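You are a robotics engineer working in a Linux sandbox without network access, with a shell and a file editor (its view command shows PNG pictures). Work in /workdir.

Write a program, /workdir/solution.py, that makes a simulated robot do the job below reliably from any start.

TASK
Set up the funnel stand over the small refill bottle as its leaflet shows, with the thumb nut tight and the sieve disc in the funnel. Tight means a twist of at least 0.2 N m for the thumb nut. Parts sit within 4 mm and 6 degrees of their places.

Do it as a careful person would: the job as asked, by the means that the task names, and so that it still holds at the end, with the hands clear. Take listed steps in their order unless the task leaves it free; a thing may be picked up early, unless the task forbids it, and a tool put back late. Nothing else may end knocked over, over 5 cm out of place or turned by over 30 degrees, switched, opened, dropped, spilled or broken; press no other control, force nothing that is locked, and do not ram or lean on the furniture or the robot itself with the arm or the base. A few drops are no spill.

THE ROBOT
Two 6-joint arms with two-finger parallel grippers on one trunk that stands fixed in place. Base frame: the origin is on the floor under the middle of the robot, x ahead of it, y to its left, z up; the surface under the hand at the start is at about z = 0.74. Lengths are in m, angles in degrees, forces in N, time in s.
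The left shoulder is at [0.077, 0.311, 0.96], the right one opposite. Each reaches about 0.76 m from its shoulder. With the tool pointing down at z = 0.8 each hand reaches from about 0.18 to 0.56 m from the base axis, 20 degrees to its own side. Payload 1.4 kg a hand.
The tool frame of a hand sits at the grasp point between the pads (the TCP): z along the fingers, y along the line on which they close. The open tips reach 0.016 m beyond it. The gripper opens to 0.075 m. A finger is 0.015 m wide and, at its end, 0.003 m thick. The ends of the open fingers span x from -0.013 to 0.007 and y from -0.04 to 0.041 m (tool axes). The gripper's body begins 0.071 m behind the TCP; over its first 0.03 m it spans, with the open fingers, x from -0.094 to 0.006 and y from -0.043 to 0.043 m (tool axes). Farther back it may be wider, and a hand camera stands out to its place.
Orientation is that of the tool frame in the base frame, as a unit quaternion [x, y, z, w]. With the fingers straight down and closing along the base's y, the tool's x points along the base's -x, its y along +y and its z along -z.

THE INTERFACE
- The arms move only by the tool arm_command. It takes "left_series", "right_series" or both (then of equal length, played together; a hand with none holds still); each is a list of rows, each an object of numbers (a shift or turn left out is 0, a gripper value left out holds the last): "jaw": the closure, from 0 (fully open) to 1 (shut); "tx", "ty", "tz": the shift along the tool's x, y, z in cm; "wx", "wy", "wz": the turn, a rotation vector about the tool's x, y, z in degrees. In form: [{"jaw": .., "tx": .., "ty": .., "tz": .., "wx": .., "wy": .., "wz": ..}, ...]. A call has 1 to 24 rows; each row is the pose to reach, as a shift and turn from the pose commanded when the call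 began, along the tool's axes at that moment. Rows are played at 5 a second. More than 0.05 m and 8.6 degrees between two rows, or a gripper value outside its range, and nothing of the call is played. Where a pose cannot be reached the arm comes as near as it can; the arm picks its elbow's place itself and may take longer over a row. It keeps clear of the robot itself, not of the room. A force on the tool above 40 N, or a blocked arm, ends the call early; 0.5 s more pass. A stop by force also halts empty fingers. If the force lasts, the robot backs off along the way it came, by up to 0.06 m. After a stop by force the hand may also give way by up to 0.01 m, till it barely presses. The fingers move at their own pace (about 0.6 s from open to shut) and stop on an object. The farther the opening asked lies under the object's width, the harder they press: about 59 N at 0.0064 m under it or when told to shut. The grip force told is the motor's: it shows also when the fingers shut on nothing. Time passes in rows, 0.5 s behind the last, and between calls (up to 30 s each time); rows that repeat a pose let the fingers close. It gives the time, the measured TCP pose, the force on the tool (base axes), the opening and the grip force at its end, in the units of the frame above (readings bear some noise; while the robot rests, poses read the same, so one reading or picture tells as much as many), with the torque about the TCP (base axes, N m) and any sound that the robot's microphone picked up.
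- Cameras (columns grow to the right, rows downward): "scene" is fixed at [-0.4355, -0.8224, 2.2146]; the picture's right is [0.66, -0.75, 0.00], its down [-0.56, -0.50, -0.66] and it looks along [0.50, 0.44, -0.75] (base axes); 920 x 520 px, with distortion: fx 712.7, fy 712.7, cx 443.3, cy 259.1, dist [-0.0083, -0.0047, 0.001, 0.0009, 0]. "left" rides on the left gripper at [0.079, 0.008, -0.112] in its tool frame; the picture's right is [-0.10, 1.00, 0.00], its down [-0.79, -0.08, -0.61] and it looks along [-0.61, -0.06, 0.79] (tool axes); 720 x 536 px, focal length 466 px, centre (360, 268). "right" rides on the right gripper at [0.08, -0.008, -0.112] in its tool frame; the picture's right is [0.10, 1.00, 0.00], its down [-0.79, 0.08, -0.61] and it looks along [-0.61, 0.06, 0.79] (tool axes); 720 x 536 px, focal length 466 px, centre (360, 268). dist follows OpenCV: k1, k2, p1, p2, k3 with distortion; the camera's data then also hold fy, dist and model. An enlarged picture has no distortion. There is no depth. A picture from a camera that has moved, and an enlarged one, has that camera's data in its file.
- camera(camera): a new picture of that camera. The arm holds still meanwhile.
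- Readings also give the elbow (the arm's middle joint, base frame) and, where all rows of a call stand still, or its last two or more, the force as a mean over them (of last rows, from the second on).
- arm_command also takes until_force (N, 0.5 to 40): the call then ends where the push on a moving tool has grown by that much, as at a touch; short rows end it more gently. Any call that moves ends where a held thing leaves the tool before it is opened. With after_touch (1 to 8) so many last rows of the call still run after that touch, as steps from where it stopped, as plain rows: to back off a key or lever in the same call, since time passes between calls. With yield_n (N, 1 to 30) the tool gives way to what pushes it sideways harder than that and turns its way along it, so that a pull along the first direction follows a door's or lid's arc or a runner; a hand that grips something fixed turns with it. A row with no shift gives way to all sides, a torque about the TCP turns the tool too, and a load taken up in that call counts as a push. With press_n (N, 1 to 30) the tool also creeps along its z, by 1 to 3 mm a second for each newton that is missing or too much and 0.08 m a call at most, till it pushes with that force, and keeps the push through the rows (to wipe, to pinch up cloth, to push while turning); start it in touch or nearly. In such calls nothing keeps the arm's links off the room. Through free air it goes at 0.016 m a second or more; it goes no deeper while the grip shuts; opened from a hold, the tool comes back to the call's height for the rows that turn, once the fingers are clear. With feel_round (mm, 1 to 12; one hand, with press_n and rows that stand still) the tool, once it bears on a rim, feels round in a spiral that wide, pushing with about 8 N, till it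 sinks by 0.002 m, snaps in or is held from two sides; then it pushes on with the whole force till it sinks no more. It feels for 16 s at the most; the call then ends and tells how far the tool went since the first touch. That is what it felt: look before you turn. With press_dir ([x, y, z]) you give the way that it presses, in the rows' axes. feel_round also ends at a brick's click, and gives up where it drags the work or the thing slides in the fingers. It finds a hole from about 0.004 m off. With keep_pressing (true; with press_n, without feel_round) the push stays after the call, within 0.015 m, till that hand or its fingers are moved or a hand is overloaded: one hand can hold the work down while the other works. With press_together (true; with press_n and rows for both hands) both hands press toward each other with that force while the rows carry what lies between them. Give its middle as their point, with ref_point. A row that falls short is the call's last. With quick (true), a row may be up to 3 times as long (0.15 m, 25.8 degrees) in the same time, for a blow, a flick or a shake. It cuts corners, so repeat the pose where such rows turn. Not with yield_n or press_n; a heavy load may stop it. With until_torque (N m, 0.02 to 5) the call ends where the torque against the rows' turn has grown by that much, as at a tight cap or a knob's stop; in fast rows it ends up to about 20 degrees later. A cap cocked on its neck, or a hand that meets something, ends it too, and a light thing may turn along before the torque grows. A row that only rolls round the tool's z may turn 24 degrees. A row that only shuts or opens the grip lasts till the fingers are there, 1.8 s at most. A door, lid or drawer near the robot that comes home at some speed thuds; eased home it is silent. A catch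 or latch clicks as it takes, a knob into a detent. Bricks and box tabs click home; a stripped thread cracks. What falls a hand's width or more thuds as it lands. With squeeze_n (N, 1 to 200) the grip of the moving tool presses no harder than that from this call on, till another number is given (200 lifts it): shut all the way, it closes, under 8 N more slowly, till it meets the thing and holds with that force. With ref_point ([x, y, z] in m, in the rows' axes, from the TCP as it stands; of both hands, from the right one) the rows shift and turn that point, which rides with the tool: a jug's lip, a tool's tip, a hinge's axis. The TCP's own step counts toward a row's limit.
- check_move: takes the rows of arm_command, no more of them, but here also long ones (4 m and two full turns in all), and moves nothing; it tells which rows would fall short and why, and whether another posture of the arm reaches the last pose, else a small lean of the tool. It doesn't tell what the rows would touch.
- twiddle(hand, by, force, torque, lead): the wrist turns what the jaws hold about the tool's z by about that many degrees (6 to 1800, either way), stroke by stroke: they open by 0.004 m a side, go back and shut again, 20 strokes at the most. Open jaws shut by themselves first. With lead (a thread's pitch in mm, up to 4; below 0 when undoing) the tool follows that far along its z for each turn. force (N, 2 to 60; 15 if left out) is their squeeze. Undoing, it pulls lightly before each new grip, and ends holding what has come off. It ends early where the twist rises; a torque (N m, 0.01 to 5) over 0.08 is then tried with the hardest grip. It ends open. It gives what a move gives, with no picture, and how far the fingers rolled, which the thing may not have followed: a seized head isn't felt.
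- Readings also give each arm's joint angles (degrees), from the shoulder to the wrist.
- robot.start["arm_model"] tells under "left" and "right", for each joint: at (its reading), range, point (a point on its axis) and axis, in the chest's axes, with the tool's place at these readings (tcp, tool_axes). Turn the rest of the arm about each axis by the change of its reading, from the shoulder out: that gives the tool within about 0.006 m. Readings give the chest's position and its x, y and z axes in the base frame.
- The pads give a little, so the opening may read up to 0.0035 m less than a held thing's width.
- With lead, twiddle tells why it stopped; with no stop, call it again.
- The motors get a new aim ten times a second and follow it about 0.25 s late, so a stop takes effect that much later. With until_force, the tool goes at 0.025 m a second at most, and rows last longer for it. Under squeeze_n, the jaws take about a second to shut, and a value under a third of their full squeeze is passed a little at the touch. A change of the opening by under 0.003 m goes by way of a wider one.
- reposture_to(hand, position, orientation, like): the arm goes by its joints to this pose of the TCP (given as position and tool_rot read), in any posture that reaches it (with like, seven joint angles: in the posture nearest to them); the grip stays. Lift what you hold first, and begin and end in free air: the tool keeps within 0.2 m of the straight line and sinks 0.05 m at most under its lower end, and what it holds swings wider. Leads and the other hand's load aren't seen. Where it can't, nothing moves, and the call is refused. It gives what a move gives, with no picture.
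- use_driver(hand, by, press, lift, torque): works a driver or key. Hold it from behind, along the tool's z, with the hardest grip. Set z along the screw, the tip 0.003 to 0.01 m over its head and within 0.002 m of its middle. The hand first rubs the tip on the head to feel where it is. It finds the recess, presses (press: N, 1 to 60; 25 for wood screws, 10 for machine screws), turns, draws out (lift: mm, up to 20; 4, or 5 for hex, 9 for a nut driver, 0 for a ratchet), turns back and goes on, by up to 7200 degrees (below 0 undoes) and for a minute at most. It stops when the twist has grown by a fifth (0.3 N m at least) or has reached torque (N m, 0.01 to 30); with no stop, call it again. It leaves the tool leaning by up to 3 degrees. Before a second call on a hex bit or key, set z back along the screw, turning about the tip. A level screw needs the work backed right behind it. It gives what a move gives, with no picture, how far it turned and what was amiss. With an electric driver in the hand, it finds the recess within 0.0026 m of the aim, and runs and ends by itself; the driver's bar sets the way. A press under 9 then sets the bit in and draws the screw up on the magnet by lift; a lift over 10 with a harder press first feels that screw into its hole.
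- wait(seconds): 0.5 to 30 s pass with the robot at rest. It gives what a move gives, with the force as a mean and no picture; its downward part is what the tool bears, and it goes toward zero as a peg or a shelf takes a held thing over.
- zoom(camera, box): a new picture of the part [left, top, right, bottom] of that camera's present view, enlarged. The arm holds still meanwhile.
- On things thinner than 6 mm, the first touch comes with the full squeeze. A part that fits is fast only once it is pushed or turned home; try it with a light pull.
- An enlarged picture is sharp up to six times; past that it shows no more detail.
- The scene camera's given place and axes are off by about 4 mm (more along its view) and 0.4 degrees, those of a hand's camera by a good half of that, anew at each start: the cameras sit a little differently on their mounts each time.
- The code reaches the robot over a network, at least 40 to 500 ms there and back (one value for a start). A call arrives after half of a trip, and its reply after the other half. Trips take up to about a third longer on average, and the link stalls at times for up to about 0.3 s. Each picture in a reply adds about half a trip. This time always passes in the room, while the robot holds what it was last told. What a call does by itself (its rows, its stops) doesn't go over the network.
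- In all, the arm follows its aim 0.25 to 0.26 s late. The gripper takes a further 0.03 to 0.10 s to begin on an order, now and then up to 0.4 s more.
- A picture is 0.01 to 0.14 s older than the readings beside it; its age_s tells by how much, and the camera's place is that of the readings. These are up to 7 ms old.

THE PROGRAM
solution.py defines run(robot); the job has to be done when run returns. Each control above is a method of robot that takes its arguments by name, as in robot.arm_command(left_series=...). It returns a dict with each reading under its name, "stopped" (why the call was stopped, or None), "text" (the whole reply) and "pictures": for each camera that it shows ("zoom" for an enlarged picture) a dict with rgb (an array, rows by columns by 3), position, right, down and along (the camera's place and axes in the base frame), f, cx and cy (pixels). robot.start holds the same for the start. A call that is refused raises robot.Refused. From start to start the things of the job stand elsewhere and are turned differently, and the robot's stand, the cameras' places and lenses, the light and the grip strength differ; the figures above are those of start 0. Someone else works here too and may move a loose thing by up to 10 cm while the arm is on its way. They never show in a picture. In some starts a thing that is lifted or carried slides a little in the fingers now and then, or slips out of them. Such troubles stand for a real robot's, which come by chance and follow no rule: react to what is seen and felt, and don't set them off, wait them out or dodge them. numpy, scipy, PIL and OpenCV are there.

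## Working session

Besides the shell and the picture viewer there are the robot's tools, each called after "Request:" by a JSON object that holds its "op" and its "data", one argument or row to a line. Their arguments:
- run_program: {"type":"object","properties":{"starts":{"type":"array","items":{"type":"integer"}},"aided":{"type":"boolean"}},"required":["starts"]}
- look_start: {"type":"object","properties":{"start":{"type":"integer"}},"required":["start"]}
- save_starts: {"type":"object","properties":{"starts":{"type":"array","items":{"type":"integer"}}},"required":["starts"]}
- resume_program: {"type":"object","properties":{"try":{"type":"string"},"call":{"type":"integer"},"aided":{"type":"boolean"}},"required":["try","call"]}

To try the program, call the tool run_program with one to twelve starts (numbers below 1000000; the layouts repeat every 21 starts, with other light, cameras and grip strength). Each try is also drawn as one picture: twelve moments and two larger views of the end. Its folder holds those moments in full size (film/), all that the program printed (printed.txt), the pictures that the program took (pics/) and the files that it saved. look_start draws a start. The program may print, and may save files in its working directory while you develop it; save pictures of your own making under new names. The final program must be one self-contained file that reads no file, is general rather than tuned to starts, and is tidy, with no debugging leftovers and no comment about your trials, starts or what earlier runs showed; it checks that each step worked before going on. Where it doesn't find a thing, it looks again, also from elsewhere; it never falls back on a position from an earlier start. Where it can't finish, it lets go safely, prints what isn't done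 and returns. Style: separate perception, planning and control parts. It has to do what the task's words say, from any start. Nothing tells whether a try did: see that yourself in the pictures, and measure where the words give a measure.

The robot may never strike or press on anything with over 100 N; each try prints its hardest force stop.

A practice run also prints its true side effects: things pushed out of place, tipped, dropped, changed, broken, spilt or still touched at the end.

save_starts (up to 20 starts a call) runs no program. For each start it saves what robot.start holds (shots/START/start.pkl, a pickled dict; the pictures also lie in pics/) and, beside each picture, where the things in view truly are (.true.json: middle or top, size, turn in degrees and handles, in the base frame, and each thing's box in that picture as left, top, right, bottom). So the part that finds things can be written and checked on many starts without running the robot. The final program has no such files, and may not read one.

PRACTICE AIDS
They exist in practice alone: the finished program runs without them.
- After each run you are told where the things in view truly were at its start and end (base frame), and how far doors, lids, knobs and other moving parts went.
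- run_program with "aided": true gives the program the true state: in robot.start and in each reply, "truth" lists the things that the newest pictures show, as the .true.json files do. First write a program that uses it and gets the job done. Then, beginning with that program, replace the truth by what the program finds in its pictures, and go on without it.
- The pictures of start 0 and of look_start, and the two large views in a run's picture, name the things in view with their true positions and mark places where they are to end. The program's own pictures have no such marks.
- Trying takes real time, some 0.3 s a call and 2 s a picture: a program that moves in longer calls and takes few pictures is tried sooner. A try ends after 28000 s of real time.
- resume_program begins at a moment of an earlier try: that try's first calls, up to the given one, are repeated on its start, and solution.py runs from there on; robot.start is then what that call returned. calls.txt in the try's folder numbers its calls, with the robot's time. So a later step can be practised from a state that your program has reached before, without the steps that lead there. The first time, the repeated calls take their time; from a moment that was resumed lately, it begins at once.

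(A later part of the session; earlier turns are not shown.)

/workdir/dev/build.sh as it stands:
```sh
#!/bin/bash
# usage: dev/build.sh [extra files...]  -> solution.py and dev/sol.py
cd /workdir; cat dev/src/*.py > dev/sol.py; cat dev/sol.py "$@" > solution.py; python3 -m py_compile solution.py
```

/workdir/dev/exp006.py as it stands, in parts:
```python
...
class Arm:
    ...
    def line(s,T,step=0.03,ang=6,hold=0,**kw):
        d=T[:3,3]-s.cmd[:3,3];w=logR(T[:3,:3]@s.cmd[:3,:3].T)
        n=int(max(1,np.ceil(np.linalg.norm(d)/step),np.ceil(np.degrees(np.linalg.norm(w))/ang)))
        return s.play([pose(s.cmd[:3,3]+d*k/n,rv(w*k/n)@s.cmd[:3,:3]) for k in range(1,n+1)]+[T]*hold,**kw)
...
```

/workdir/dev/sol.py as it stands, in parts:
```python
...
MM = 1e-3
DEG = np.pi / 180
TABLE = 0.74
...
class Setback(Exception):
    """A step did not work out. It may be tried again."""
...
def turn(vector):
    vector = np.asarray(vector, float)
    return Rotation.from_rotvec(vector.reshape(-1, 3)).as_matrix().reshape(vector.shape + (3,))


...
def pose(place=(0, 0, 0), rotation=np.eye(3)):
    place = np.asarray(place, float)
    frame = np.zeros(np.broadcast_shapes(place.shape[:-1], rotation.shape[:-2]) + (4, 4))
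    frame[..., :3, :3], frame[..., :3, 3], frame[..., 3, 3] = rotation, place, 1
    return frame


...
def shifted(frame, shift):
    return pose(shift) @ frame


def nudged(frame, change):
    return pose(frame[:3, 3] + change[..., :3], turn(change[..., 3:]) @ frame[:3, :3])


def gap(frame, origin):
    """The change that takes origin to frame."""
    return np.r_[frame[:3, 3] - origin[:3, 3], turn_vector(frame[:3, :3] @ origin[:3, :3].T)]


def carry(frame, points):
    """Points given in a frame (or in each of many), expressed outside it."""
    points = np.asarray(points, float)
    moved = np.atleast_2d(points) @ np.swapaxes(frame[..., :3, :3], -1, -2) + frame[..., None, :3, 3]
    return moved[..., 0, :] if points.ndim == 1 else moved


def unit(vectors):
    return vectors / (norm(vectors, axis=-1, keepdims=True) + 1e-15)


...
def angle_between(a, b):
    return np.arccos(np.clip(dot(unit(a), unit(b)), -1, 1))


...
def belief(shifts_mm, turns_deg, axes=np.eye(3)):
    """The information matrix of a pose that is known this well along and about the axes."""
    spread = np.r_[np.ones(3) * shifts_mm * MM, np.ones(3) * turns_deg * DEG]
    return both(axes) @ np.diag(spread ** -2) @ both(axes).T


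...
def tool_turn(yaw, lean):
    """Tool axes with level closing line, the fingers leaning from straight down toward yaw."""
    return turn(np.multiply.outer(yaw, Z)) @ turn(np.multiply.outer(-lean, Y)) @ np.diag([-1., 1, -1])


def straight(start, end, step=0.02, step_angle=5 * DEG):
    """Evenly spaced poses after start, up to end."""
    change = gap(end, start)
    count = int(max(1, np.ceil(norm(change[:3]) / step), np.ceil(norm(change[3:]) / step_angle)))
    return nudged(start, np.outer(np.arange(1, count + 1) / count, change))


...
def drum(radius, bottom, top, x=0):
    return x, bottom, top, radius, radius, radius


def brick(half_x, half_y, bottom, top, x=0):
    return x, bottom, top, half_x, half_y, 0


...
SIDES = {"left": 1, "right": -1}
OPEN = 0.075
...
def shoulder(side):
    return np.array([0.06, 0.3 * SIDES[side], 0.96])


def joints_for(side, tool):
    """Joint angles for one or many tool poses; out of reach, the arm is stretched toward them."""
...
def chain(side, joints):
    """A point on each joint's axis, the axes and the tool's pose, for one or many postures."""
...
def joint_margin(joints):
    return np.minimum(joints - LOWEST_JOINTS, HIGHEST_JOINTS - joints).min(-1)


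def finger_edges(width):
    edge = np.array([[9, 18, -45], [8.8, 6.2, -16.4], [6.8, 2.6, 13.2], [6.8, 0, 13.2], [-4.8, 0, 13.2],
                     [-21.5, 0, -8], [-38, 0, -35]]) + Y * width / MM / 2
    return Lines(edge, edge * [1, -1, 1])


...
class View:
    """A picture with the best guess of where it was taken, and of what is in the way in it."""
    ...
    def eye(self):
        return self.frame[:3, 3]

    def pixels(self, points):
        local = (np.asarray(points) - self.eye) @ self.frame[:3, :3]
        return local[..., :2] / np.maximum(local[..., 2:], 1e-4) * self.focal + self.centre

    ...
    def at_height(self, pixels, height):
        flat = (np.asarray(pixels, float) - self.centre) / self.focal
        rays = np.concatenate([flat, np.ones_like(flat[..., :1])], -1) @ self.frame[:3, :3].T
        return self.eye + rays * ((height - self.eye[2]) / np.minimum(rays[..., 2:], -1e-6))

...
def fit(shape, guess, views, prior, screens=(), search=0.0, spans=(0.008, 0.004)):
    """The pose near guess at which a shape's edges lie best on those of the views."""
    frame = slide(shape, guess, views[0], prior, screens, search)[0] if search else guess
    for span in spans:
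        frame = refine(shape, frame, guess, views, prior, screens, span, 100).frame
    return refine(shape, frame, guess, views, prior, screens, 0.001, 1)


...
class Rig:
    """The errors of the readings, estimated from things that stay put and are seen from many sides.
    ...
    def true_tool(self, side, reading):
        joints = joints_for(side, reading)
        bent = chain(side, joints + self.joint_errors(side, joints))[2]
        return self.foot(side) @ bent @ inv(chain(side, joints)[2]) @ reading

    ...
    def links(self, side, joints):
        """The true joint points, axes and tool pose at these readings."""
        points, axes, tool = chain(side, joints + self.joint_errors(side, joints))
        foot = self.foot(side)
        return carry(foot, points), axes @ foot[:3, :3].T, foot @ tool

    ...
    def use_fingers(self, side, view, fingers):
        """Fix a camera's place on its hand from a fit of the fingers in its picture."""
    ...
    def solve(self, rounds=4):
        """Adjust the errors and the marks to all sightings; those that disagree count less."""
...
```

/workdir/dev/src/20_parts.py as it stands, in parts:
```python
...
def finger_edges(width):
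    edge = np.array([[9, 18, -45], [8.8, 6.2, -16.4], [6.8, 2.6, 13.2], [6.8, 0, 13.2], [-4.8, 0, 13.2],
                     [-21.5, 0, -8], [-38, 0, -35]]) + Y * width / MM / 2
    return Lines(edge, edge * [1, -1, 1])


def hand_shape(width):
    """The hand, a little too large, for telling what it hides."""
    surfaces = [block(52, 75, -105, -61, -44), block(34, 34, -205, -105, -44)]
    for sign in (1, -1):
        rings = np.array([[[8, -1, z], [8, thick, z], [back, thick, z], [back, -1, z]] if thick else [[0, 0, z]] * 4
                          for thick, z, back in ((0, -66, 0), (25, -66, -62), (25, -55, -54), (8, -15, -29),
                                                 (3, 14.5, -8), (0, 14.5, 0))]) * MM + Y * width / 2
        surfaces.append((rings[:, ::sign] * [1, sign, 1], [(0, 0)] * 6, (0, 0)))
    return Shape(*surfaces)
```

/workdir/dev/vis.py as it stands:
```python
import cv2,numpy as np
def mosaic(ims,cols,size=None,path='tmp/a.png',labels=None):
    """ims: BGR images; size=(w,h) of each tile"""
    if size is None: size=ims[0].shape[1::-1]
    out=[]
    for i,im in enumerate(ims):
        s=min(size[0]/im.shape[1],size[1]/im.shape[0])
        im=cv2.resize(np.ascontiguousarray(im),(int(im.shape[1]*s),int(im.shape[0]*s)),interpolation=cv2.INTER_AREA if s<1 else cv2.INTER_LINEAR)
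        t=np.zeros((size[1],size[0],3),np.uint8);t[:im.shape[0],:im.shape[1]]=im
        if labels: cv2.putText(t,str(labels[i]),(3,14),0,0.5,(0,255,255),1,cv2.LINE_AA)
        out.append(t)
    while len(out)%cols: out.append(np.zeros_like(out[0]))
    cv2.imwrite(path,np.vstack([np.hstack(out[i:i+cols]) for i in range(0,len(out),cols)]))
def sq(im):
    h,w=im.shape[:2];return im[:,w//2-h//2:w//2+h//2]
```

```bash
cd /workdir && python3 - <<'EOF'
import re
s=open('dev/src/20_parts.py').read()
s=s.replace("""    edge = np.array([[9, 18, -45], [8.8, 6.2, -16.4], [6.8, 2.6, 13.2], [6.8, 0, 13.2], [-4.8, 0, 13.2],
                     [-21.5, 0, -8], [-38, 0, -35]]) + Y * width / MM / 2""","""    edge = np.array([[8.7, 18, -44.2], [8.5, 6.2, -15.6], [6.5, 2.6, 14], [6.5, 0, 14], [-5.1, 0, 14],
                     [-21.8, 0, -7.2], [-38.3, 0, -34.2]]) + Y * width / MM / 2""").replace("(3, 14.5, -8), (0, 14.5, 0)","(3, 15, -7), (0, 15, 0)")
open('dev/src/20_parts.py','w').write(s)
EOF
dev/build.sh; cat > tmp/t13.py <<'EOF'
import sys;sys.path.insert(0,'dev')
from sol import *
from vis import *
import pickle
ims=[]
def wire(v,im,lo,hi,col):
    P=np.array(list(itertools.product(*zip(lo,hi))));p=v.pixels(P)
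    for i in range(8):
        for j in range(i):
            if bin(i^j).count('1')==1: cv2.line(im,tuple(map(int,p[i])),tuple(map(int,p[j])),col,1,cv2.LINE_AA)
for s in (0,3,11,25):
    v=View('scene',pickle.load(open(f'shots/{s}/start.pkl','rb'))['pictures']['scene']);im=np.ascontiguousarray((255*(v.rgb[:,:,::-1]/255.)**0.7).astype(np.uint8))
    wire(v,im,(-0.1,-0.42,0.8),(0.12,0.42,0.87),(0,255,0));ims.append(im)
mosaic(ims,2)
EOF
python3 tmp/t13.py
```

```text
(no output)
```

View /workdir/tmp/a.png

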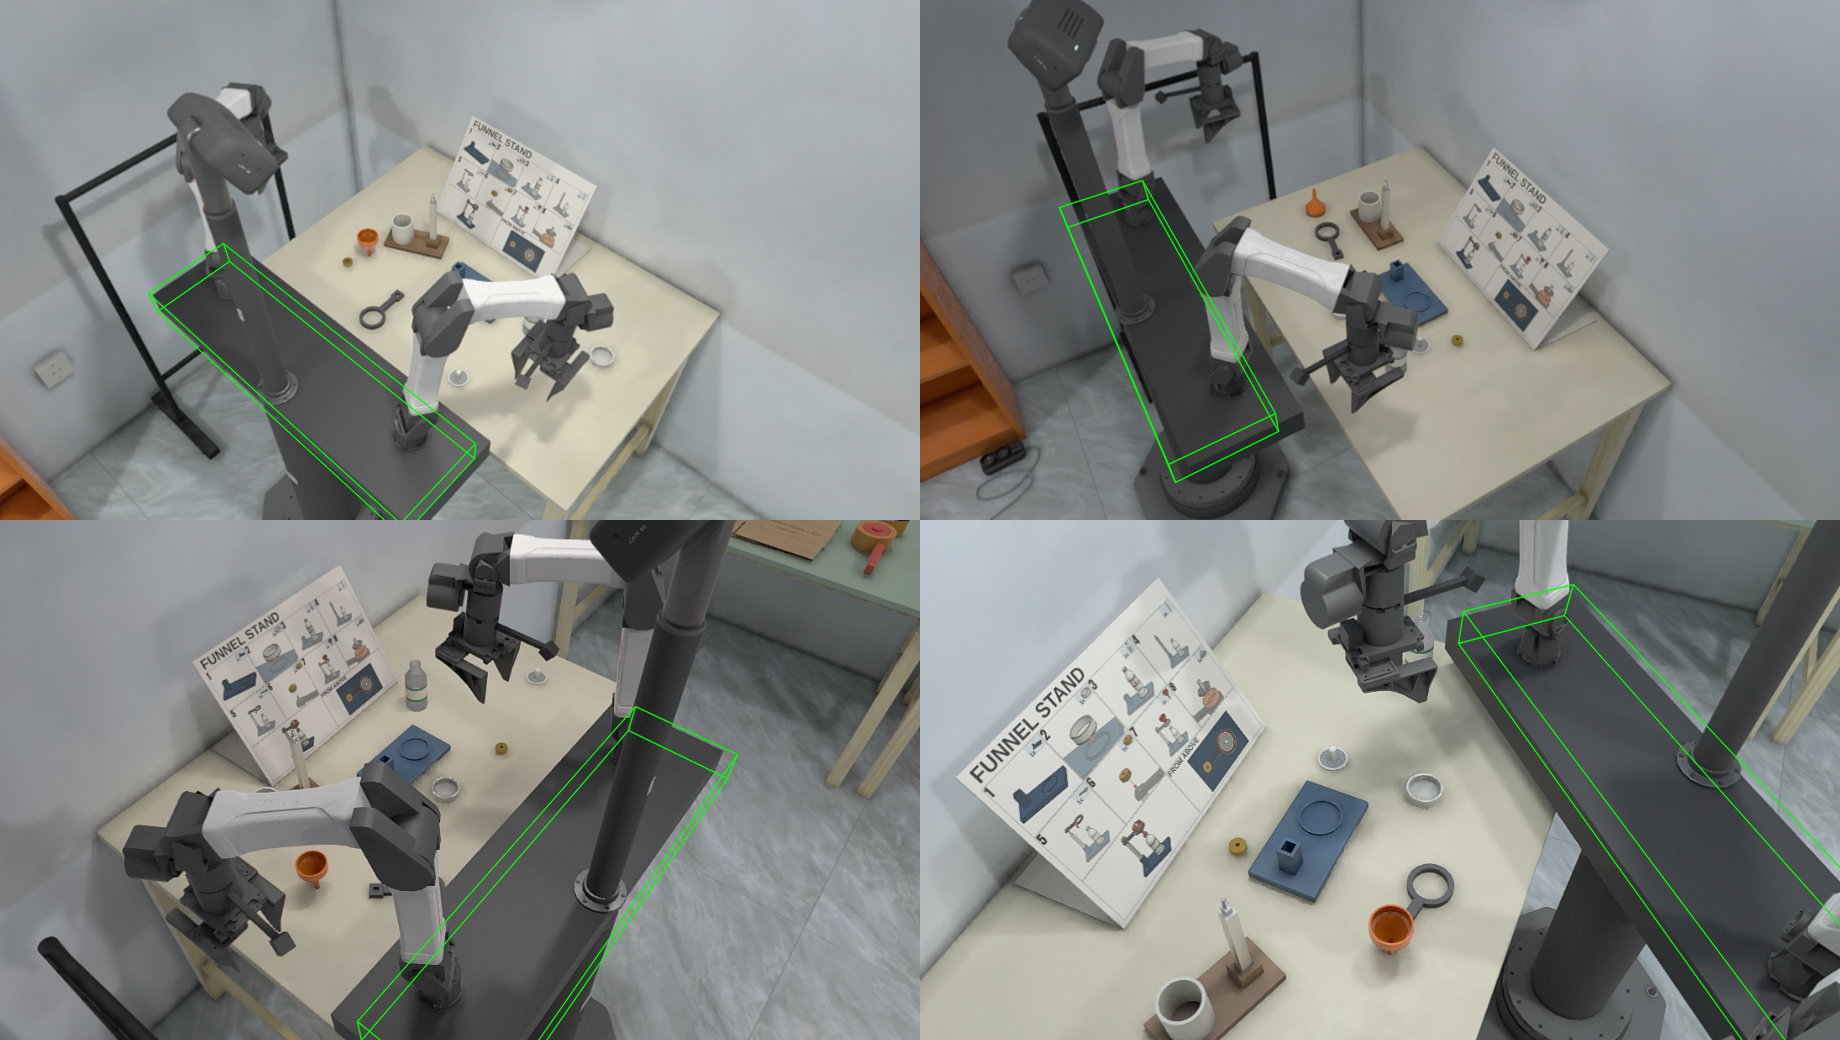

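```bash
cd /workdir && cat > tmp/t13.py <<'EOF'
import sys;sys.path.insert(0,'dev')
from sol import *
import pickle
np.set_printoptions(precision=3,suppress=True,linewidth=200)
V={s:View('scene',pickle.load(open(f'shots/{s}/start.pkl','rb'))['pictures']['scene']) for s in (0,3,11,25)}
def tri(obs):
    A=0;b=0
    for s,p in obs.items():
        v=V[s];d=unit(v.at_height(p,0)-v.eye);M=np.eye(3)-np.outer(d,d);A=A+M;b=b+M@v.eye
    return np.linalg.solve(A,b)
print('platform',tri({0:(489,444),3:(384,415),25:(527,100)}),V[0].at_height((155,297),.86),V[3].at_height((238,178),.86))
print('table0',[V[0].at_height(p,.74) for p in ((428,146),(719,314),(565,508))])
print('table3',[V[3].at_height(p,.74) for p in ((503,146),(751,384),(293,222))])
print('table11',[V[11].at_height(p,.74) for p in ((98,311),(420,74))])
print('table25',[V[25].at_height(p,.74) for p in ((345,72),(635,290),(570,440))])
for s,bl,br,tl,tr in ((25,(205,408),(347,208),(36,257),(238,59)),(11,(276,265),(399,160),(193,142),(341,46)),(3,(517,243),(614,347),(572,148),(688,247))):
    v=V[s];a,b=v.at_height(bl,.74),v.at_height(br,.74);c,d=v.at_height(tl,1.005),v.at_height(tr,1.005)
    ex=unit(b-a);ey=np.cross(Z,ex);print(s,a,b,norm(b-a),(c-a)@ex,(c-a)@ey,(d-a)@ex,(d-a)@ey)
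print('rack',V[0].at_height((185,425),0.02),V[0].at_height((62,200),1.0),V[3].at_height((335,55),1.0),V[3].at_height((123,115),1.0),V[11].at_height((50,425),1.0))
EOF
python3 tmp/t13.py; python3 -c "
import sys;sys.path.insert(0,'dev')
from vis import *
mosaic([cv2.imread(f'shots/{s}/pics/000_scene.png') for s in (2,10,14,27,13,17,6,23,24)],3,(613,346),'tmp/a.png',[2,10,14,27,13,17,6,23,24])"
```

```text
platform [ 0.154 -0.436  0.849] [-0.094  0.409  0.86 ] [0.161 0.421 0.86 ]
table0 [array([0.869, 0.394, 0.74 ]), array([ 0.869, -0.621,  0.74 ]), array([ 0.185, -0.618,  0.74 ])]
table3 [array([0.963, 0.311, 0.74 ]), array([ 0.954, -0.72 ,  0.74 ]), array([0.258, 0.311, 0.74 ])]
table11 [array([0.832, 0.418, 0.74 ]), array([ 0.841, -0.602,  0.74 ])]
table25 [array([ 0.388, -0.773,  0.74 ]), array([ 0.117, -0.065,  0.74 ]), array([0.33 , 0.124, 0.74 ])]
25 [ 0.784 -0.101  0.74 ] [ 0.492 -0.399  0.74 ] 0.4166381202006764 -0.004015844795148998 0.1496538974093861 0.41249742279258356 0.15113717051292175
11 [0.643 0.117 0.74 ] [ 0.656 -0.295  0.74 ] 0.4125126899728616 -0.009525700609116072 0.14387551672172355 0.4002542845686926 0.13656484220957538
3 [ 0.754 -0.074  0.74 ] [ 0.753 -0.482  0.74 ] 0.40815798522570745 0.00034556056863932575 0.14343587881781927 0.4121556449293392 0.14442682375760424
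rack [-0.132  0.618  0.02 ] [-0.107  0.714  1.   ] [0.57  0.654 1.   ] [-0.05   0.651  1.   ] [0.472 0.629 1.   ]
```

View /workdir/tmp/a.png

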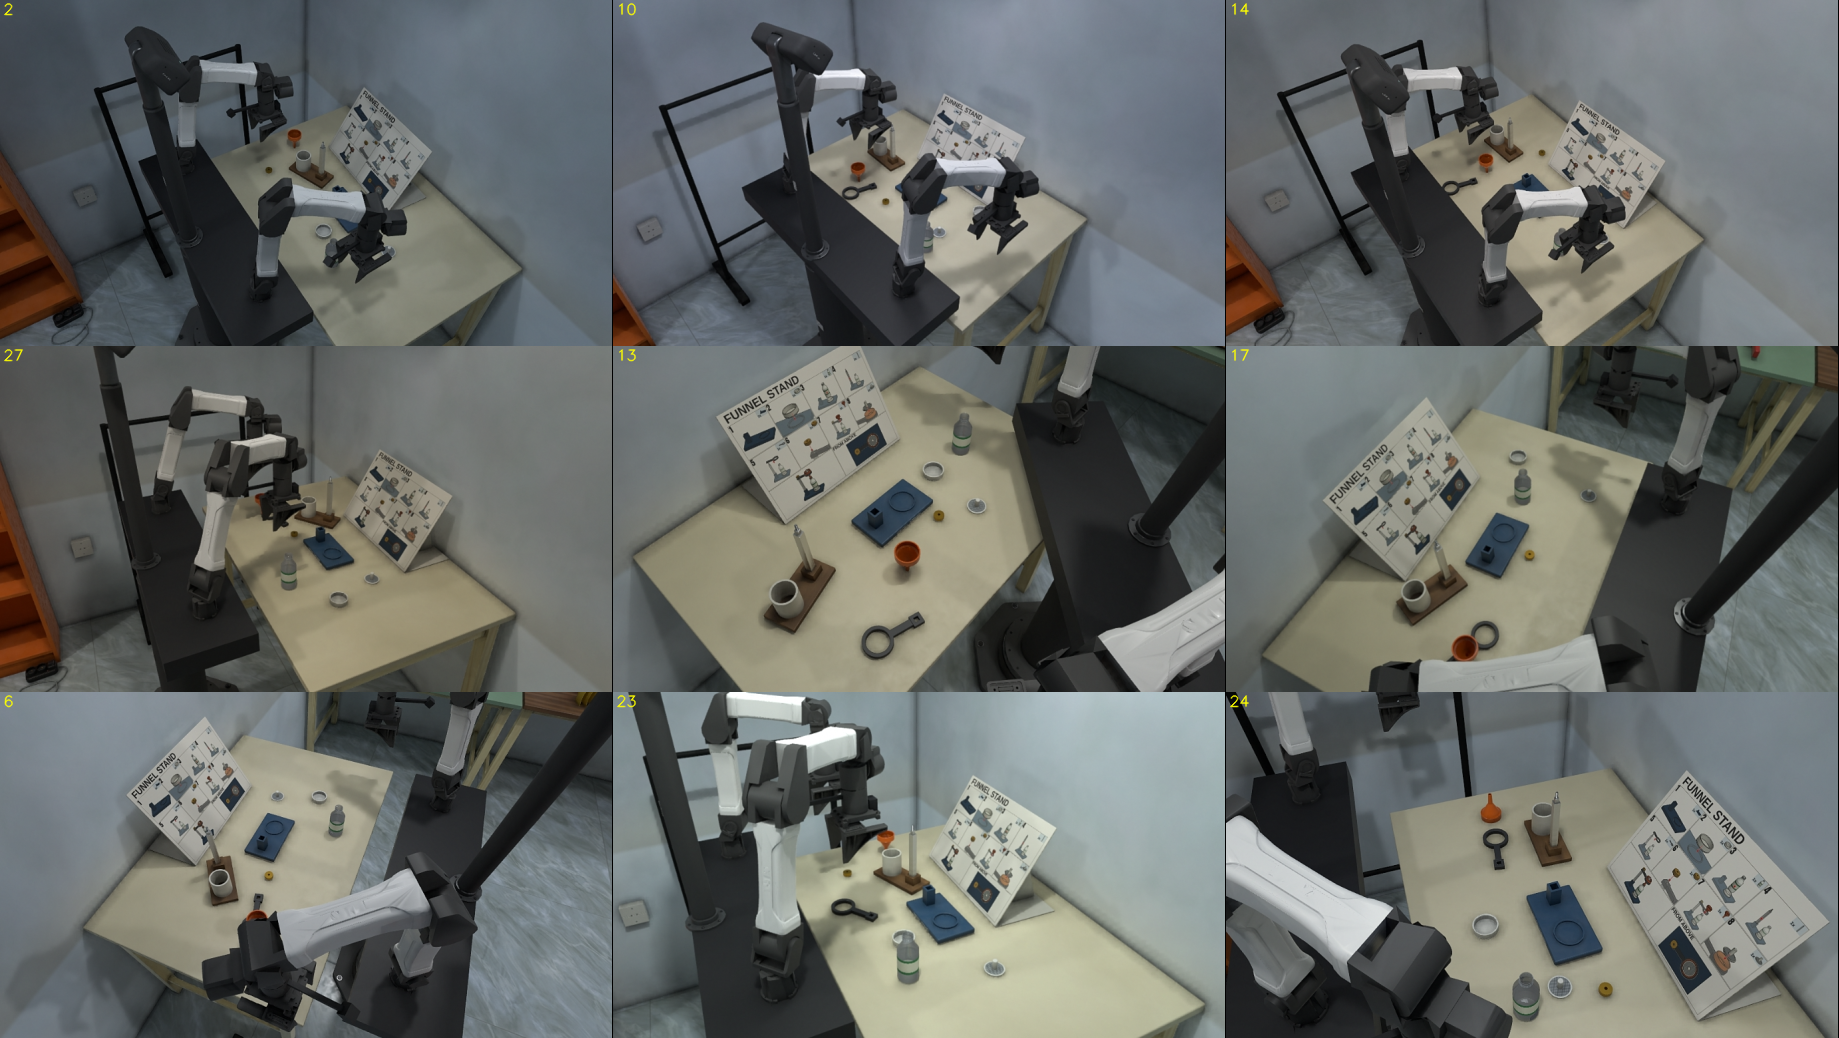

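```bash
cd /workdir/dev/src && cat > 50_planning.py <<'EOF'


# ======================================================================================
# Planning: free space, routes and places to look from
# ======================================================================================

class Obstacle:
    def __init__(self, bulk, frame=pose(), padding=0.0):
        self.bulk, self.back, self.padding = np.array(bulk, float) * MM, inv(frame), padding

    def distance(self, points):
        x, y, z = np.moveaxis(points @ self.back[:3, :3].T + self.back[:3, 3], -1, 0)
        nearest = np.inf
        for middle, bottom, top, half_x, half_y, corner in self.bulk:
            flat = beyond(abs(x - middle) - half_x + corner, abs(y) - half_y + corner) - corner
            nearest = np.minimum(nearest, beyond(flat, np.maximum(bottom - z, z - top)))
        return nearest - self.padding


def beyond(a, b):
    """Signed distance from a corner, given those from its two sides."""
    return np.sqrt(np.maximum(a, 0) ** 2 + np.maximum(b, 0) ** 2) + np.minimum(np.maximum(a, b), 0)


def rod(start, end, radius_mm):
    axis = unit(end - start)
    swing = unit(np.cross(Z, axis) + 1e-9 * X) * angle_between(Z, axis)
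    return Obstacle([drum(radius_mm, -radius_mm, norm(end - start) / MM + radius_mm)], pose(start, turn(swing)))


SURROUNDINGS = [
    Obstacle([brick(2000, 2000, 0, TABLE / MM)]),
    Obstacle([brick(130, 440, 790, 860, 30), drum(90, 0, 790), drum(60, 860, 1600, -40)]),
    Obstacle([drum(45, 860, 1000)], pose(shoulder("left") * [1, 1, 0])),
    Obstacle([drum(45, 860, 1000)], pose(shoulder("right") * [1, 1, 0])),
    Obstacle([brick(2000, 500, 0, 2000)], pose([0, 1.08, 0])),
    Obstacle([brick(2000, 500, 0, 2000)], pose([0, -1.26, 0])),
]


def hand_balls(width):
    """Balls that cover the hand: centre, radius, and the gap that is comfortable around each."""
    balls = []
    for z, back, thick in ((16, -6, 3), (8, -11, 3.5), (-2, -18, 5), (-16, -27, 7), (-33, -45, 15), (-48, -94, 30)):
        xs = np.linspace(back, 7, 2 + (7 - back) // 22)
        for x, y, sign in itertools.product(xs, (0, thick) if thick > 4 else (thick,), (1, -1)):
            balls.append([x, sign * (width / MM / 2 + y), z, 0, 1 + (16 - z) / 10])
    balls += [[x, y, -75, 17, 10] for x in (-80, -56, -32, -8) for y in (-36, -12, 12, 36)]
    balls += [[-44, 0, z, 38, 15] for z in (-110, -145, -180)]
    balls += [[86, 0, -124, 21, 12], [50, 0, -125, 13, 12], [15, 0, -125, 13, 12]]
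    return np.array(balls) * MM


def part_balls(part):
    """Points on the surface of a part, in the form of hand_balls."""
    points = []
    for x, bottom, top, half_x, half_y, corner in part.bulk:
        rim = np.array([[1, 1], [1, 0], [1, -1], [0, -1], [-1, -1], [-1, 0], [-1, 1], [0, 1]], float)
        rim = (unit(rim) if corner else rim) * [half_x, half_y] + [x, 0]
        points += [[*xy, z, 0, 3] for xy in rim for z in np.linspace(bottom, top, 2 + int(top - bottom) // 40)]
    return np.array(points) * MM


class Space:
    """The room that one arm has, with its fingers this far open and perhaps a part in them."""

    def __init__(self, rig, side, obstacles, width=OPEN, load=None):
        self.rig, self.side, self.obstacles = rig, side, obstacles
        balls = hand_balls(width)
        if load:
            held = part_balls(load[0])
            balls = np.vstack([balls, np.c_[carry(load[1], held[:, :3]), held[:, 3:]]])
        self.centres = balls[:, :3]
        self.radii = np.r_[balls[:, 3], 0.048, np.full(9, 0.045)]
        self.comfort = np.r_[balls[:, 4], np.full(10, 0.02)]

    def gaps(self, joints):
        """The distance of each ball of the arm from the nearest obstacle."""
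        points, axes, tool = self.rig.links(self.side, joints)
        shares = np.linspace(0, 1, 7)[:, None]
        arm = [points[..., 4:5, :] + 0.07 * axes[..., 4:5, :], (points[..., 3:4, :] + points[..., 4:5, :]) / 2,
               points[..., 2:3, :] * shares + points[..., 3:4, :] * (1 - shares),
               0.75 * points[..., 2:3, :] + 0.25 * points[..., 1:2, :]]
        centres = np.concatenate([carry(tool, self.centres), *arm], -2)
        return np.min([obstacle.distance(centres) for obstacle in self.obstacles], 0) - self.radii

    def strain(self, tools):
        """How tight each pose is for joints and room: 0 is easy, infinite is not possible."""
        joints = self.rig.joints(self.side, tools).reshape(-1, 6)
        margin, strain = joint_margin(joints), np.full(len(joints), np.inf)
        able = margin > 1.5 * DEG
        if able.any():
            room = (self.gaps(joints[able]) / self.comfort).min(-1)
            strain[able] = np.where(room > 0, 3 * np.maximum(1 - room, 0) ** 2, np.inf)
            strain[able] += 2 * np.maximum(1 - margin[able] / (18 * DEG), 0) ** 2
        return strain.reshape(tools.shape[:-2])

    def route(self, start, goal, wanted=0.025):
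        """Tool poses that lead from start to goal, well clear of everything; None if there are none."""
        rng = np.random.default_rng(0)
        stops = [start, goal] + [shifted(end, height * Z - inward * unit((end[:3, 3] - shoulder(self.side)) * [1, 1, 0]))
                                 for end in (start, goal)
                                 for height, inward in ((0.04, 0), (0.09, 0.01), (0.16, 0.04), (0.07, 0.07), (0.25, 0.08))]
        for _ in range(24):
            between = nudged(start, gap(goal, start) * rng.uniform())
            between[:3, 3] = [*(between[:2, 3] + rng.normal([-0.05, 0], 0.08)), rng.uniform(0.9, 1.2)]
            stops.append(between)
        stops = np.array(stops)
        joints = self.rig.joints(self.side, stops)
        near_ends = self.gaps(joints[:2]) - 0.002

        def clear(postures):
            travel = norm(self.rig.links(self.side, postures)[2][:, None, :3, 3] - stops[:2, :3, 3], axis=-1)
            needed = np.minimum(wanted, (near_ends.min(-1) + 0.25 * travel).min(-1))
            return self.gaps(postures).min(-1) > needed

        usable = clear(joints) & (joint_margin(joints) > 3 * DEG)
        lengths = norm((joints[:, None] - joints) * [0.45, 0.45, 0.35, 0.2, 0.2, 0.12], axis=-1)
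        between = [i for i in np.flatnonzero(usable) if i > 1]
        options = [(0, *via, 1) for count in range(3) for via in itertools.permutations(between, count)]
        options.sort(key=lambda way: lengths[way[:-1], way[1:]].sum() + 0.05 * len(way))
        legs = {}
        for way in options:
            for a, b in zip(way, way[1:]):
                if (a, b) not in legs:
                    postures = np.linspace(joints[a], joints[b], 2 + int(lengths[a, b] / 0.02))[1:]
                    legs[a, b] = postures if clear(postures).all() else None
                if legs[a, b] is None:
                    break
            else:
                postures = np.vstack([np.vstack([legs[leg], legs[leg][-1]]) for leg in zip(way, way[1:])])
                return self.rig.links(self.side, postures)[2]
        return None


def arm_obstacles(rig, side, tool):
    points, axes, _ = rig.links(side, rig.joints(side, tool))
    hand = [brick(30, 55, -45, 16, -15), brick(52, 70, -90, -45, -44), drum(34, -205, -90, -44), brick(60, 20, -142, -108, 42)]
    return [Obstacle(hand, tool, 0.01), rod(points[1], points[2], 55), rod(points[2], points[3], 55),
            rod(points[3], points[4], 50), rod(points[4], points[4] + 0.06 * axes[4], 55)]


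def aimed(rig, side, target, distances, rotations):
    """Tool poses with these rotations that have the target in the clear part of the camera's picture."""
    lens = rig.lens(side)
    sight = lens[:3, :3] @ unit(Z - 0.29 * Y)
    offsets = lens[:3, 3] + np.multiply.outer(distances, sight)
    return pose(target - np.einsum("rij,dj->dri", rotations, offsets), rotations).reshape(-1, 4, 4)


def in_sight(eyes, target, obstacles, spare=0.05):
    """Whether the lines from the eyes to the target are free, but for the last stretch."""
    lengths = norm(eyes - target, axis=-1)[:, None, None]
    points = target + unit(eyes - target)[:, None] * (spare + (lengths - spare) * np.linspace(0, 1, 24)[:, None])
    return np.min([obstacle.distance(points) for obstacle in obstacles], 0).min(-1) > 0.008


LOOKING_TURNS = np.array([tool_turn(yaw * DEG, lean * DEG) @ turn(roll * DEG * X)
                          for yaw in range(-180, 180, 20) for lean in (-40, -20, 0, 20, 40, 60) for roll in (-25, 0, 25)])
EOF
cat > 60_control.py <<'EOF'


# ======================================================================================
# Control: moving an arm to true poses
# ======================================================================================

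def read_tool(reply, side):
    return pose(reply[side + "_position"], Rotation.from_quat(reply[side + "_tool_rot"]).as_matrix())


class Arm:
    """One arm. Rows count from the last commanded pose, so that is tracked, as is its lead over the tool."""

    def __init__(self, robot, rig, side):
        self.robot, self.rig, self.side = robot, rig, side
        self.note(robot.start)
        self.command, self.lead = self.reading, np.zeros(6)
        self.load = None

    def note(self, reply):
        side = self.side
        self.reading = read_tool(reply, side)
        self.width, self.squeeze = reply[side + "_grip_width"], reply[side + "_grip_force"]
        self.force, self.torque = np.array(reply[side + "_ft_force"]), np.array(reply[side + "_wrist_torque"])

    @property
    def tool(self):
        return self.rig.true_tool(self.side, self.reading)

    def commands_for(self, tools):
        readings = chain(self.side, self.rig.joints(self.side, np.asarray(tools)))[2]
        return [nudged(reading, self.lead) for reading in readings]

    def rows(self, commands):
        steps = (gap(inv(self.command) @ command, pose()) for command in commands)
        return [dict(zip(("tx", "ty", "tz", "wx", "wy", "wz"), np.r_[step[:3] * 100, step[3:] / DEG].tolist()))
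                for step in steps]

    def send(self, commands, widths=None, **options):
        """Play up to 24 commanded poses. Returns the reply."""
        rows = self.rows(commands)
        if widths is not None:
            for row, width in zip(rows, np.broadcast_to(widths, len(rows))):
                row["jaw"] = float(np.clip(1 - width / OPEN, 0, 1))
        reply = self.robot.arm_command(**{self.side + "_series": rows}, **options)
        self.note(reply)
        self.command = commands[-1]
        if reply["stopped"] or "press_n" in options or "yield_n" in options:
            self.command, self.lead = self.reading, np.zeros(6)
        return reply

    def follow(self, tools, widths=None, **options):
        """Go through true poses. Returns why the arm stopped early, or None."""
        commands, last = [], self.command
        for command in self.commands_for(tools):
            commands.extend(straight(last, command, 0.04, 8 * DEG))
            last = command
        for first in range(0, len(commands), 24):
            stopped = self.send(commands[first:first + 24], widths, **options)["stopped"]
            if stopped:
                return stopped
        return None

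    def travel(self, tools, width=None):
        self.lead = np.zeros(6)
        stopped = self.follow(tools, width)
        miss = gap(tools[-1], self.tool)
        if stopped or norm(miss[:3]) > 0.02 or norm(miss[3:]) > 6 * DEG:
            self.command = self.reading
            raise Setback(f"the {self.side} arm did not get through ({stopped or 'it fell short'})")

    def line(self, goal, step=0.015, **options):
        return self.follow(straight(self.tool, goal, step), **options)

    def correct(self, goal, gain=1.0):
        """Add what the tool is off its goal to the command's lead."""
        miss = gap(goal, self.tool)
        limit = np.r_[[0.008] * 3, [3 * DEG] * 3]
        self.lead = np.clip(self.lead + gain * miss, -limit, limit)

    def settle(self, goal, within=0.7 * MM, tries=5):
        """Work against sag and friction until the tool is at its goal."""
        for _ in range(tries):
            miss = gap(goal, self.tool)
            if norm(miss[:3]) + 0.04 * norm(miss[3:]) < within:
                break
            self.correct(goal, 0.8)
            self.follow([goal])

    def grip(self, width, squeeze=200):
        self.send([self.command] * 3, width, squeeze_n=squeeze)
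EOF
cat > /workdir/dev/exp012.py <<'EOF'


import pickle,time
np.set_printoptions(precision=3,suppress=True,linewidth=200)
def run(robot):
    views={n:View(n,p) for n,p in robot.start['pictures'].items()}
    rig=Rig({s:read_tool(robot.start,s) for s in SIDES},views)
    arms={s:Arm(robot,rig,s) for s in SIDES};log=[]
    for s,a in arms.items():
        rig.use_fingers(s,views[s],fit(finger_edges(a.width),a.reading,[views[s]],belief(3,.3),search=.006))
    unknown=[Obstacle([brick(1000,1000,0,945,1170)]),Obstacle([brick(500,1000,0,1010,1130)])]
    def space(s):
        o='left' if s=='right' else 'right'
        return Space(rig,s,SURROUNDINGS+unknown+arm_obstacles(rig,o,arms[o].tool))
    def go(s,T):
        t=time.time();r=space(s).route(arms[s].tool,T)
        if r is None: print('no route');return False
        arms[s].travel(r);print(s,len(r),gap(T,arms[s].tool)*[1e3,1e3,1e3,57,57,57],rig.joints(s,T)/DEG);return True
    def shoot(s):
        p=robot.camera(camera=s)['pictures'][s];log.append((s,p,{k:(a.reading,a.width) for k,a in arms.items()}))
    home={s:pose([0.24,0.38*g,1.08],tool_turn(15*g*DEG,0)) for s,g in SIDES.items()}
    for s in SIDES: go(s,home[s])
    shoot('scene')
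    for s,g in SIDES.items():
        for x,y,z,yaw,lean in ((0.30,0.38,1.08,0,-25),(0.30,0.36,1.12,0,5),(0.33,0.12,1.1,-25,10),(0.30,0.08,1.08,-15,-25)):
            T=pose([x,y*g,z],tool_turn(yaw*g*DEG,lean*DEG));print(space(s).strain(T))
            if go(s,T): shoot(s)
        go(s,home[s])
    pickle.dump((robot.start,log),open('log.pkl','wb'))
EOF
cd /workdir; dev/build.sh dev/exp012.py
```

```text
(no output)
```

Request:
{"op": "run_program", "data": {
  "starts": [9,25]
}}

```text
start 9: the program crashed; ended at 5 s after 2 calls; force stops 0; side effects: none; picture: runs/012_start9/film.png
truly, at the start (base frame, m): drip cup middle [0.35, -0.338, 0.749], turned -128.0 degrees; small refill bottle middle [0.509, -0.589, 0.802], turned 44.0 degrees; square post middle [0.484, 0.104, 0.849], turned -110.0 degrees; ring arm middle [0.269, 0.025, 0.746], turned 43.0 degrees; small orange funnel middle [0.525, 0.038, 0.779], turned 87.0 degrees; sieve disc middle [0.508, -0.437, 0.755], turned 2.0 degrees; thumb nut middle [0.332, -0.086, 0.747], turned -23.0 degrees; funnel stand base middle [0.47, -0.15, 0.774], turned -90.0 degrees; funnel holder middle [0.501, 0.151, 0.78], turned -110.0 degrees; funnel stand leaflet middle [0.695, -0.254, 0.873], turned -92.0 degrees
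truly, at the end (base frame, m): drip cup middle [0.35, -0.338, 0.749], turned -128.0 degrees; small refill bottle middle [0.509, -0.589, 0.802], turned 44.0 degrees; square post middle [0.484, 0.104, 0.849], turned -110.0 degrees; ring arm middle [0.269, 0.025, 0.746], turned 43.0 degrees; small orange funnel middle [0.525, 0.038, 0.779], turned 87.0 degrees; sieve disc middle [0.508, -0.437, 0.755], turned 2.0 degrees; thumb nut middle [0.332, -0.086, 0.747], turned -23.0 degrees; funnel stand base middle [0.47, -0.15, 0.774], turned -90.0 degrees; funnel holder middle [0.501, 0.151, 0.78], turned -110.0 degrees; funnel stand leaflet middle [0.695, -0.254, 0.873], turned -92.0 degrees
Traceback (most recent call last):
  File "solution.py", line 947, in run
    for s in SIDES: go(s,home[s])
                    ~~^^^^^^^^^^^
  File "solution.py", line 943, in go
    arms[s].travel(r);print(s,len(r),gap(T,arms[s].tool)*[1e3,1e3,1e3,57,57,57],rig.joints(s,T)/DEG);return True
    ~~~~~~~~~~~~~~^^^
  File "solution.py", line 904, in travel
    raise Setback(f"the {self.side} arm did not get through ({stopped or 'it fell short'})")
<run_path>.Setback: the left arm did not get through (it fell short)

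start 25: the program crashed; ended at 2 s after 1 calls; force stops 0; side effects: none; picture: runs/012_start25/film.png
truly, at the start (base frame, m): drip cup middle [0.311, -0.179, 0.749], turned 148.0 degrees; small refill bottle middle [0.205, -0.448, 0.802], turned 176.0 degrees; square post middle [0.655, 0.021, 0.849], turned -155.0 degrees; ring arm middle [0.403, 0.004, 0.746], turned -144.0 degrees; small orange funnel middle [0.465, 0.054, 0.779], turned -84.0 degrees; sieve disc middle [0.424, -0.298, 0.755], turned -3.0 degrees; thumb nut middle [0.616, -0.18, 0.747], turned 38.0 degrees; funnel stand base middle [0.509, -0.156, 0.774], turned -135.0 degrees; funnel stand leaflet middle [0.722, -0.323, 0.873], turned -134.0 degrees
truly, at the end (base frame, m): drip cup middle [0.311, -0.179, 0.749], turned 148.0 degrees; small refill bottle middle [0.205, -0.448, 0.802], turned 176.0 degrees; square post middle [0.655, 0.021, 0.849], turned -155.0 degrees; ring arm middle [0.403, 0.004, 0.746], turned -144.0 degrees; small orange funnel middle [0.465, 0.054, 0.779], turned -84.0 degrees; sieve disc middle [0.424, -0.298, 0.755], turned -3.0 degrees; thumb nut middle [0.616, -0.18, 0.747], turned 38.0 degrees; funnel stand base middle [0.509, -0.156, 0.774], turned -135.0 degrees; funnel stand leaflet middle [0.722, -0.323, 0.873], turned -134.0 degrees
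Traceback (most recent call last):
  File "solution.py", line 947, in run
    for s in SIDES: go(s,home[s])
                    ~~^^^^^^^^^^^
  File "solution.py", line 943, in go
    arms[s].travel(r);print(s,len(r),gap(T,arms[s].tool)*[1e3,1e3,1e3,57,57,57],rig.joints(s,T)/DEG);return True
    ~~~~~~~~~~~~~~^^^
  File "solution.py", line 904, in travel
    raise Setback(f"the {self.side} arm did not get through ({stopped or 'it fell short'})")
<run_path>.Setback: the left arm did not get through (it fell short)
```

```bash
cd /workdir && sed -i 's/        stopped = self.follow(tools, width)/        stopped = self.follow(tools, width)\n        print("DBG", gap(tools[-1], self.tool) * [1e3,1e3,1e3,57,57,57], gap(self.command, self.reading)* [1e3,1e3,1e3,57,57,57], tools[-1][:3,3], len(tools))/' dev/src/60_control.py && dev/build.sh dev/exp012.py; cat runs/012_start25/calls.txt; python3 - <<'EOF'
import sys;sys.path.insert(0,'/workdir/dev')
from sol import *
T=pose([0.24,0.38,1.08],tool_turn(15*DEG,0));print(joints_for('left',T)/DEG)
EOF
```

```text
1 1.9 s arm_command
[22.3294952  -2.69902045 83.93932258 98.75969786  0.          7.3294952 ]
```

```bash
cd /workdir && python3 - <<'EOF'
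s=open('dev/src/60_control.py').read()
s='\n'.join(l for l in s.split('\n') if 'DBG' not in l)
open('dev/src/60_control.py','w').write(s)
s=open('dev/src/50_planning.py').read()
s=s.replace("""        near_ends = self.gaps(joints[:2]) - 0.002
""","""        if joint_margin(joints[1]) < 0:
            return None
        near_ends = self.gaps(joints[:2]) - 0.002
""")
s=s.replace("""lengths = norm((joints[:, None] - joints) * [0.45, 0.45, 0.35, 0.2, 0.2, 0.12], axis=-1)""","lengths = effort(joints[:, None], joints)")
s=s.replace("""class Space:""",'''def effort(joints, others):
    """About how far the arm sweeps between postures, in metres."""
    return norm((joints - others) * [0.45, 0.45, 0.35, 0.2, 0.2, 0.12], axis=-1)


class Space:''')
s+='''RESTING_JOINTS = {side: np.array([25 * sign, -12, 98, 72, 0, 0]) * DEG for side, sign in SIDES.items()}
WORK_AREA = np.array([[x, y, TABLE] for x in np.arange(0.19, 0.74, 0.04) for y in np.arange(-0.68, 0.5, 0.04)])


def vantages(space, targets, distances):
    """Reachable tool poses with a free sight of one of the targets, and their strain."""
    tools = np.vstack([aimed(space.rig, space.side, target, distances, LOOKING_TURNS) for target in targets])
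    strain = space.strain(tools)
    return tools[strain < 2], strain[strain < 2]


def coverage(lenses, points):
    """How well each of many hand cameras would show each point: 0 to 1."""
    x, y, z = np.moveaxis(carry(inv(lenses), points), -1, 0)
    sight = lenses[:, None, :3, 3] - points
    distance = norm(sight, axis=-1)
    inside = (abs(x) < 0.68 * z) & (y > -0.5 * z) & (y < -0.06 * z)
    return inside * np.minimum(1, sight[..., 2] / distance / 0.7) * np.minimum(1, 0.5 / distance)
'''
open('dev/src/50_planning.py','w').write(s)
EOF
cat > dev/exp012.py <<'EOF'


import pickle,time
np.set_printoptions(precision=2,suppress=True,linewidth=200)
def run(robot):
    views={n:View(n,p) for n,p in robot.start['pictures'].items()}
    rig=Rig({s:read_tool(robot.start,s) for s in SIDES},views)
    arms={s:Arm(robot,rig,s) for s in SIDES};log=[]
    for s,a in arms.items():
        rig.use_fingers(s,views[s],fit(finger_edges(a.width),a.reading,[views[s]],belief(3,.3),search=.006))
    unknown=[Obstacle([brick(1000,1000,0,945,1170)]),Obstacle([brick(500,1000,0,1010,1130)])]
    def space(s):
        o='left' if s=='right' else 'right'
        return Space(rig,s,SURROUNDINGS+unknown+arm_obstacles(rig,o,arms[o].tool))
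    def go(s,T):
        t=time.time();r=space(s).route(arms[s].tool,T)
        if r is None: print('no route');return False
        t=time.time()-t;arms[s].travel(r);print(s,len(r),round(t,2),T[:3,3],gap(T,arms[s].tool)*[1e3,1e3,1e3,57,57,57],(rig.joints(s,T)/DEG).round());return True
    def shoot(s):
        p=robot.camera(camera=s)['pictures'][s];log.append((s,p,{k:(a.reading,a.width) for k,a in arms.items()}))
    home={s:chain(s,RESTING_JOINTS[s])[2] for s in SIDES}
    for s in SIDES: go(s,home[s])
    shoot('scene');seen=np.zeros(len(WORK_AREA))
    for s,g in SIDES.items():
        t=time.time()
        tools,strain=vantages(space(s),[[x,y*g,TABLE] for x in (.3,.5) for y in (0,.2,.42)],[.36,.46])
        cov=coverage(tools@rig.lens(s),WORK_AREA)*(WORK_AREA[:,1]*g>-0.1);print(len(tools),time.time()-t)
        for k in range(3):
            i=(np.maximum(cov-seen,0).sum(1)-10*strain-20*effort(rig.joints(s,tools),rig.joints(s,arms[s].tool))).argmax()
            if go(s,tools[i]): shoot(s);seen=np.maximum(seen,cov[i]);print(seen.mean(),(seen>.5).mean())
        go(s,home[s])
    pickle.dump(({k:v for k,v in robot.start.items()},log),open('log.pkl','wb'))
EOF
dev/build.sh dev/exp012.py
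```

```text
(no output)
```

Request:
{"op": "run_program", "data": {
  "starts": [9],
  "aided": true
}}

```text
start 9: the program ran to its end; ended at 43 s after 18 calls; force stops 0; side effects: none; picture: runs/013_start9/film.png
truly, at the start (base frame, m): drip cup middle [0.35, -0.338, 0.749], turned -128.0 degrees; small refill bottle middle [0.509, -0.589, 0.802], turned 44.0 degrees; square post middle [0.484, 0.104, 0.849], turned -110.0 degrees; ring arm middle [0.269, 0.025, 0.746], turned 43.0 degrees; small orange funnel middle [0.525, 0.038, 0.779], turned 87.0 degrees; sieve disc middle [0.508, -0.437, 0.755], turned 2.0 degrees; thumb nut middle [0.332, -0.086, 0.747], turned -23.0 degrees; funnel stand base middle [0.47, -0.15, 0.774], turned -90.0 degrees; funnel holder middle [0.501, 0.151, 0.78], turned -110.0 degrees; funnel stand leaflet middle [0.695, -0.254, 0.873], turned -92.0 degrees
truly, at the end (base frame, m): drip cup middle [0.35, -0.338, 0.749], turned -128.0 degrees; small refill bottle middle [0.509, -0.589, 0.802], turned 44.0 degrees; square post middle [0.484, 0.104, 0.849], turned -110.0 degrees; ring arm middle [0.269, 0.025, 0.746], turned 43.0 degrees; small orange funnel middle [0.525, 0.038, 0.779], turned 87.0 degrees; sieve disc middle [0.508, -0.437, 0.755], turned 2.0 degrees; thumb nut middle [0.332, -0.086, 0.747], turned -23.0 degrees; funnel stand base middle [0.47, -0.15, 0.774], turned -90.0 degrees; funnel holder middle [0.501, 0.151, 0.78], turned -110.0 degrees
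left 32 0.02 [0.29 0.41 1.06] [ 1.57  0.66  0.17  0.25 -0.2  -0.27] [ 25. -12.  98.  72.   0.  -0.]
right 21 0.01 [ 0.29 -0.41  1.06] [-0.13 -0.46 -0.63  0.   -0.39 -0.04] [-25. -12.  98.  72.  -0.   0.]
198 0.0865623950958252
left 21 0.02 [0.31 0.21 1.01] [ 0.41 -1.14 -1.17  0.36  0.17 -0.05] [-22. -10. 107.  64.   7. -21.]
0.20666719613707857 0.2357142857142857
left 5 0.02 [0.25 0.2  0.97] [-2.1  -1.99 -0.13 -0.23  0.68  0.34] [-23.  -5. 112.  72.   0. -23.]
0.3233338628037452 0.3523809523809524
left 16 0.02 [0.41 0.17 1.01] [ 1.79 -0.32 -0.47 -0.1   0.   -0.06] [-19.  15.  80.  69. -13.  40.]
0.37763782031414106 0.4023809523809524
left 23 0.02 [0.29 0.41 1.06] [-1.33  1.16 -0.23  0.03  0.07  0.53] [ 25. -12.  98.  72.   0.  -0.]
205 0.06447529792785645
right 7 0.01 [ 0.31 -0.43  1.01] [ 1.06 -0.11 -2.78  0.43  0.04  0.19] [-29.  -6. 104.  64.  10. -28.]
0.584472007892727 0.638095238095238
right 5 0.02 [ 0.25 -0.43  0.96] [-0.1   0.96 -2.31 -0.    0.34 -0.  ] [-29.  -2. 110.  71.   0. -29.]
0.6987577221784413 0.7523809523809524
right 22 0.03 [ 0.42 -0.31  1.04] [ 0.09  0.69 -1.39  0.6  -0.03  0.32] [-24.  10.  96.  70.  40.  97.]
0.7603299950947117 0.8047619047619048
right 16 0.01 [ 0.29 -0.41  1.06] [-1.03  0.04  0.37 -0.47 -0.15  0.23] [-25. -12.  98.  72.  -0.   0.]
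```

```bash
cd /workdir && python3 -c "
import sys;sys.path.insert(0,'dev')
from vis import *
import pickle
st,log=pickle.load(open('runs/013_start9/log.pkl','rb'))
mosaic([p['rgb'][:,:,::-1] for s,p,a in log[1:]],3,(600,446))"
```

```text
(no output)
```

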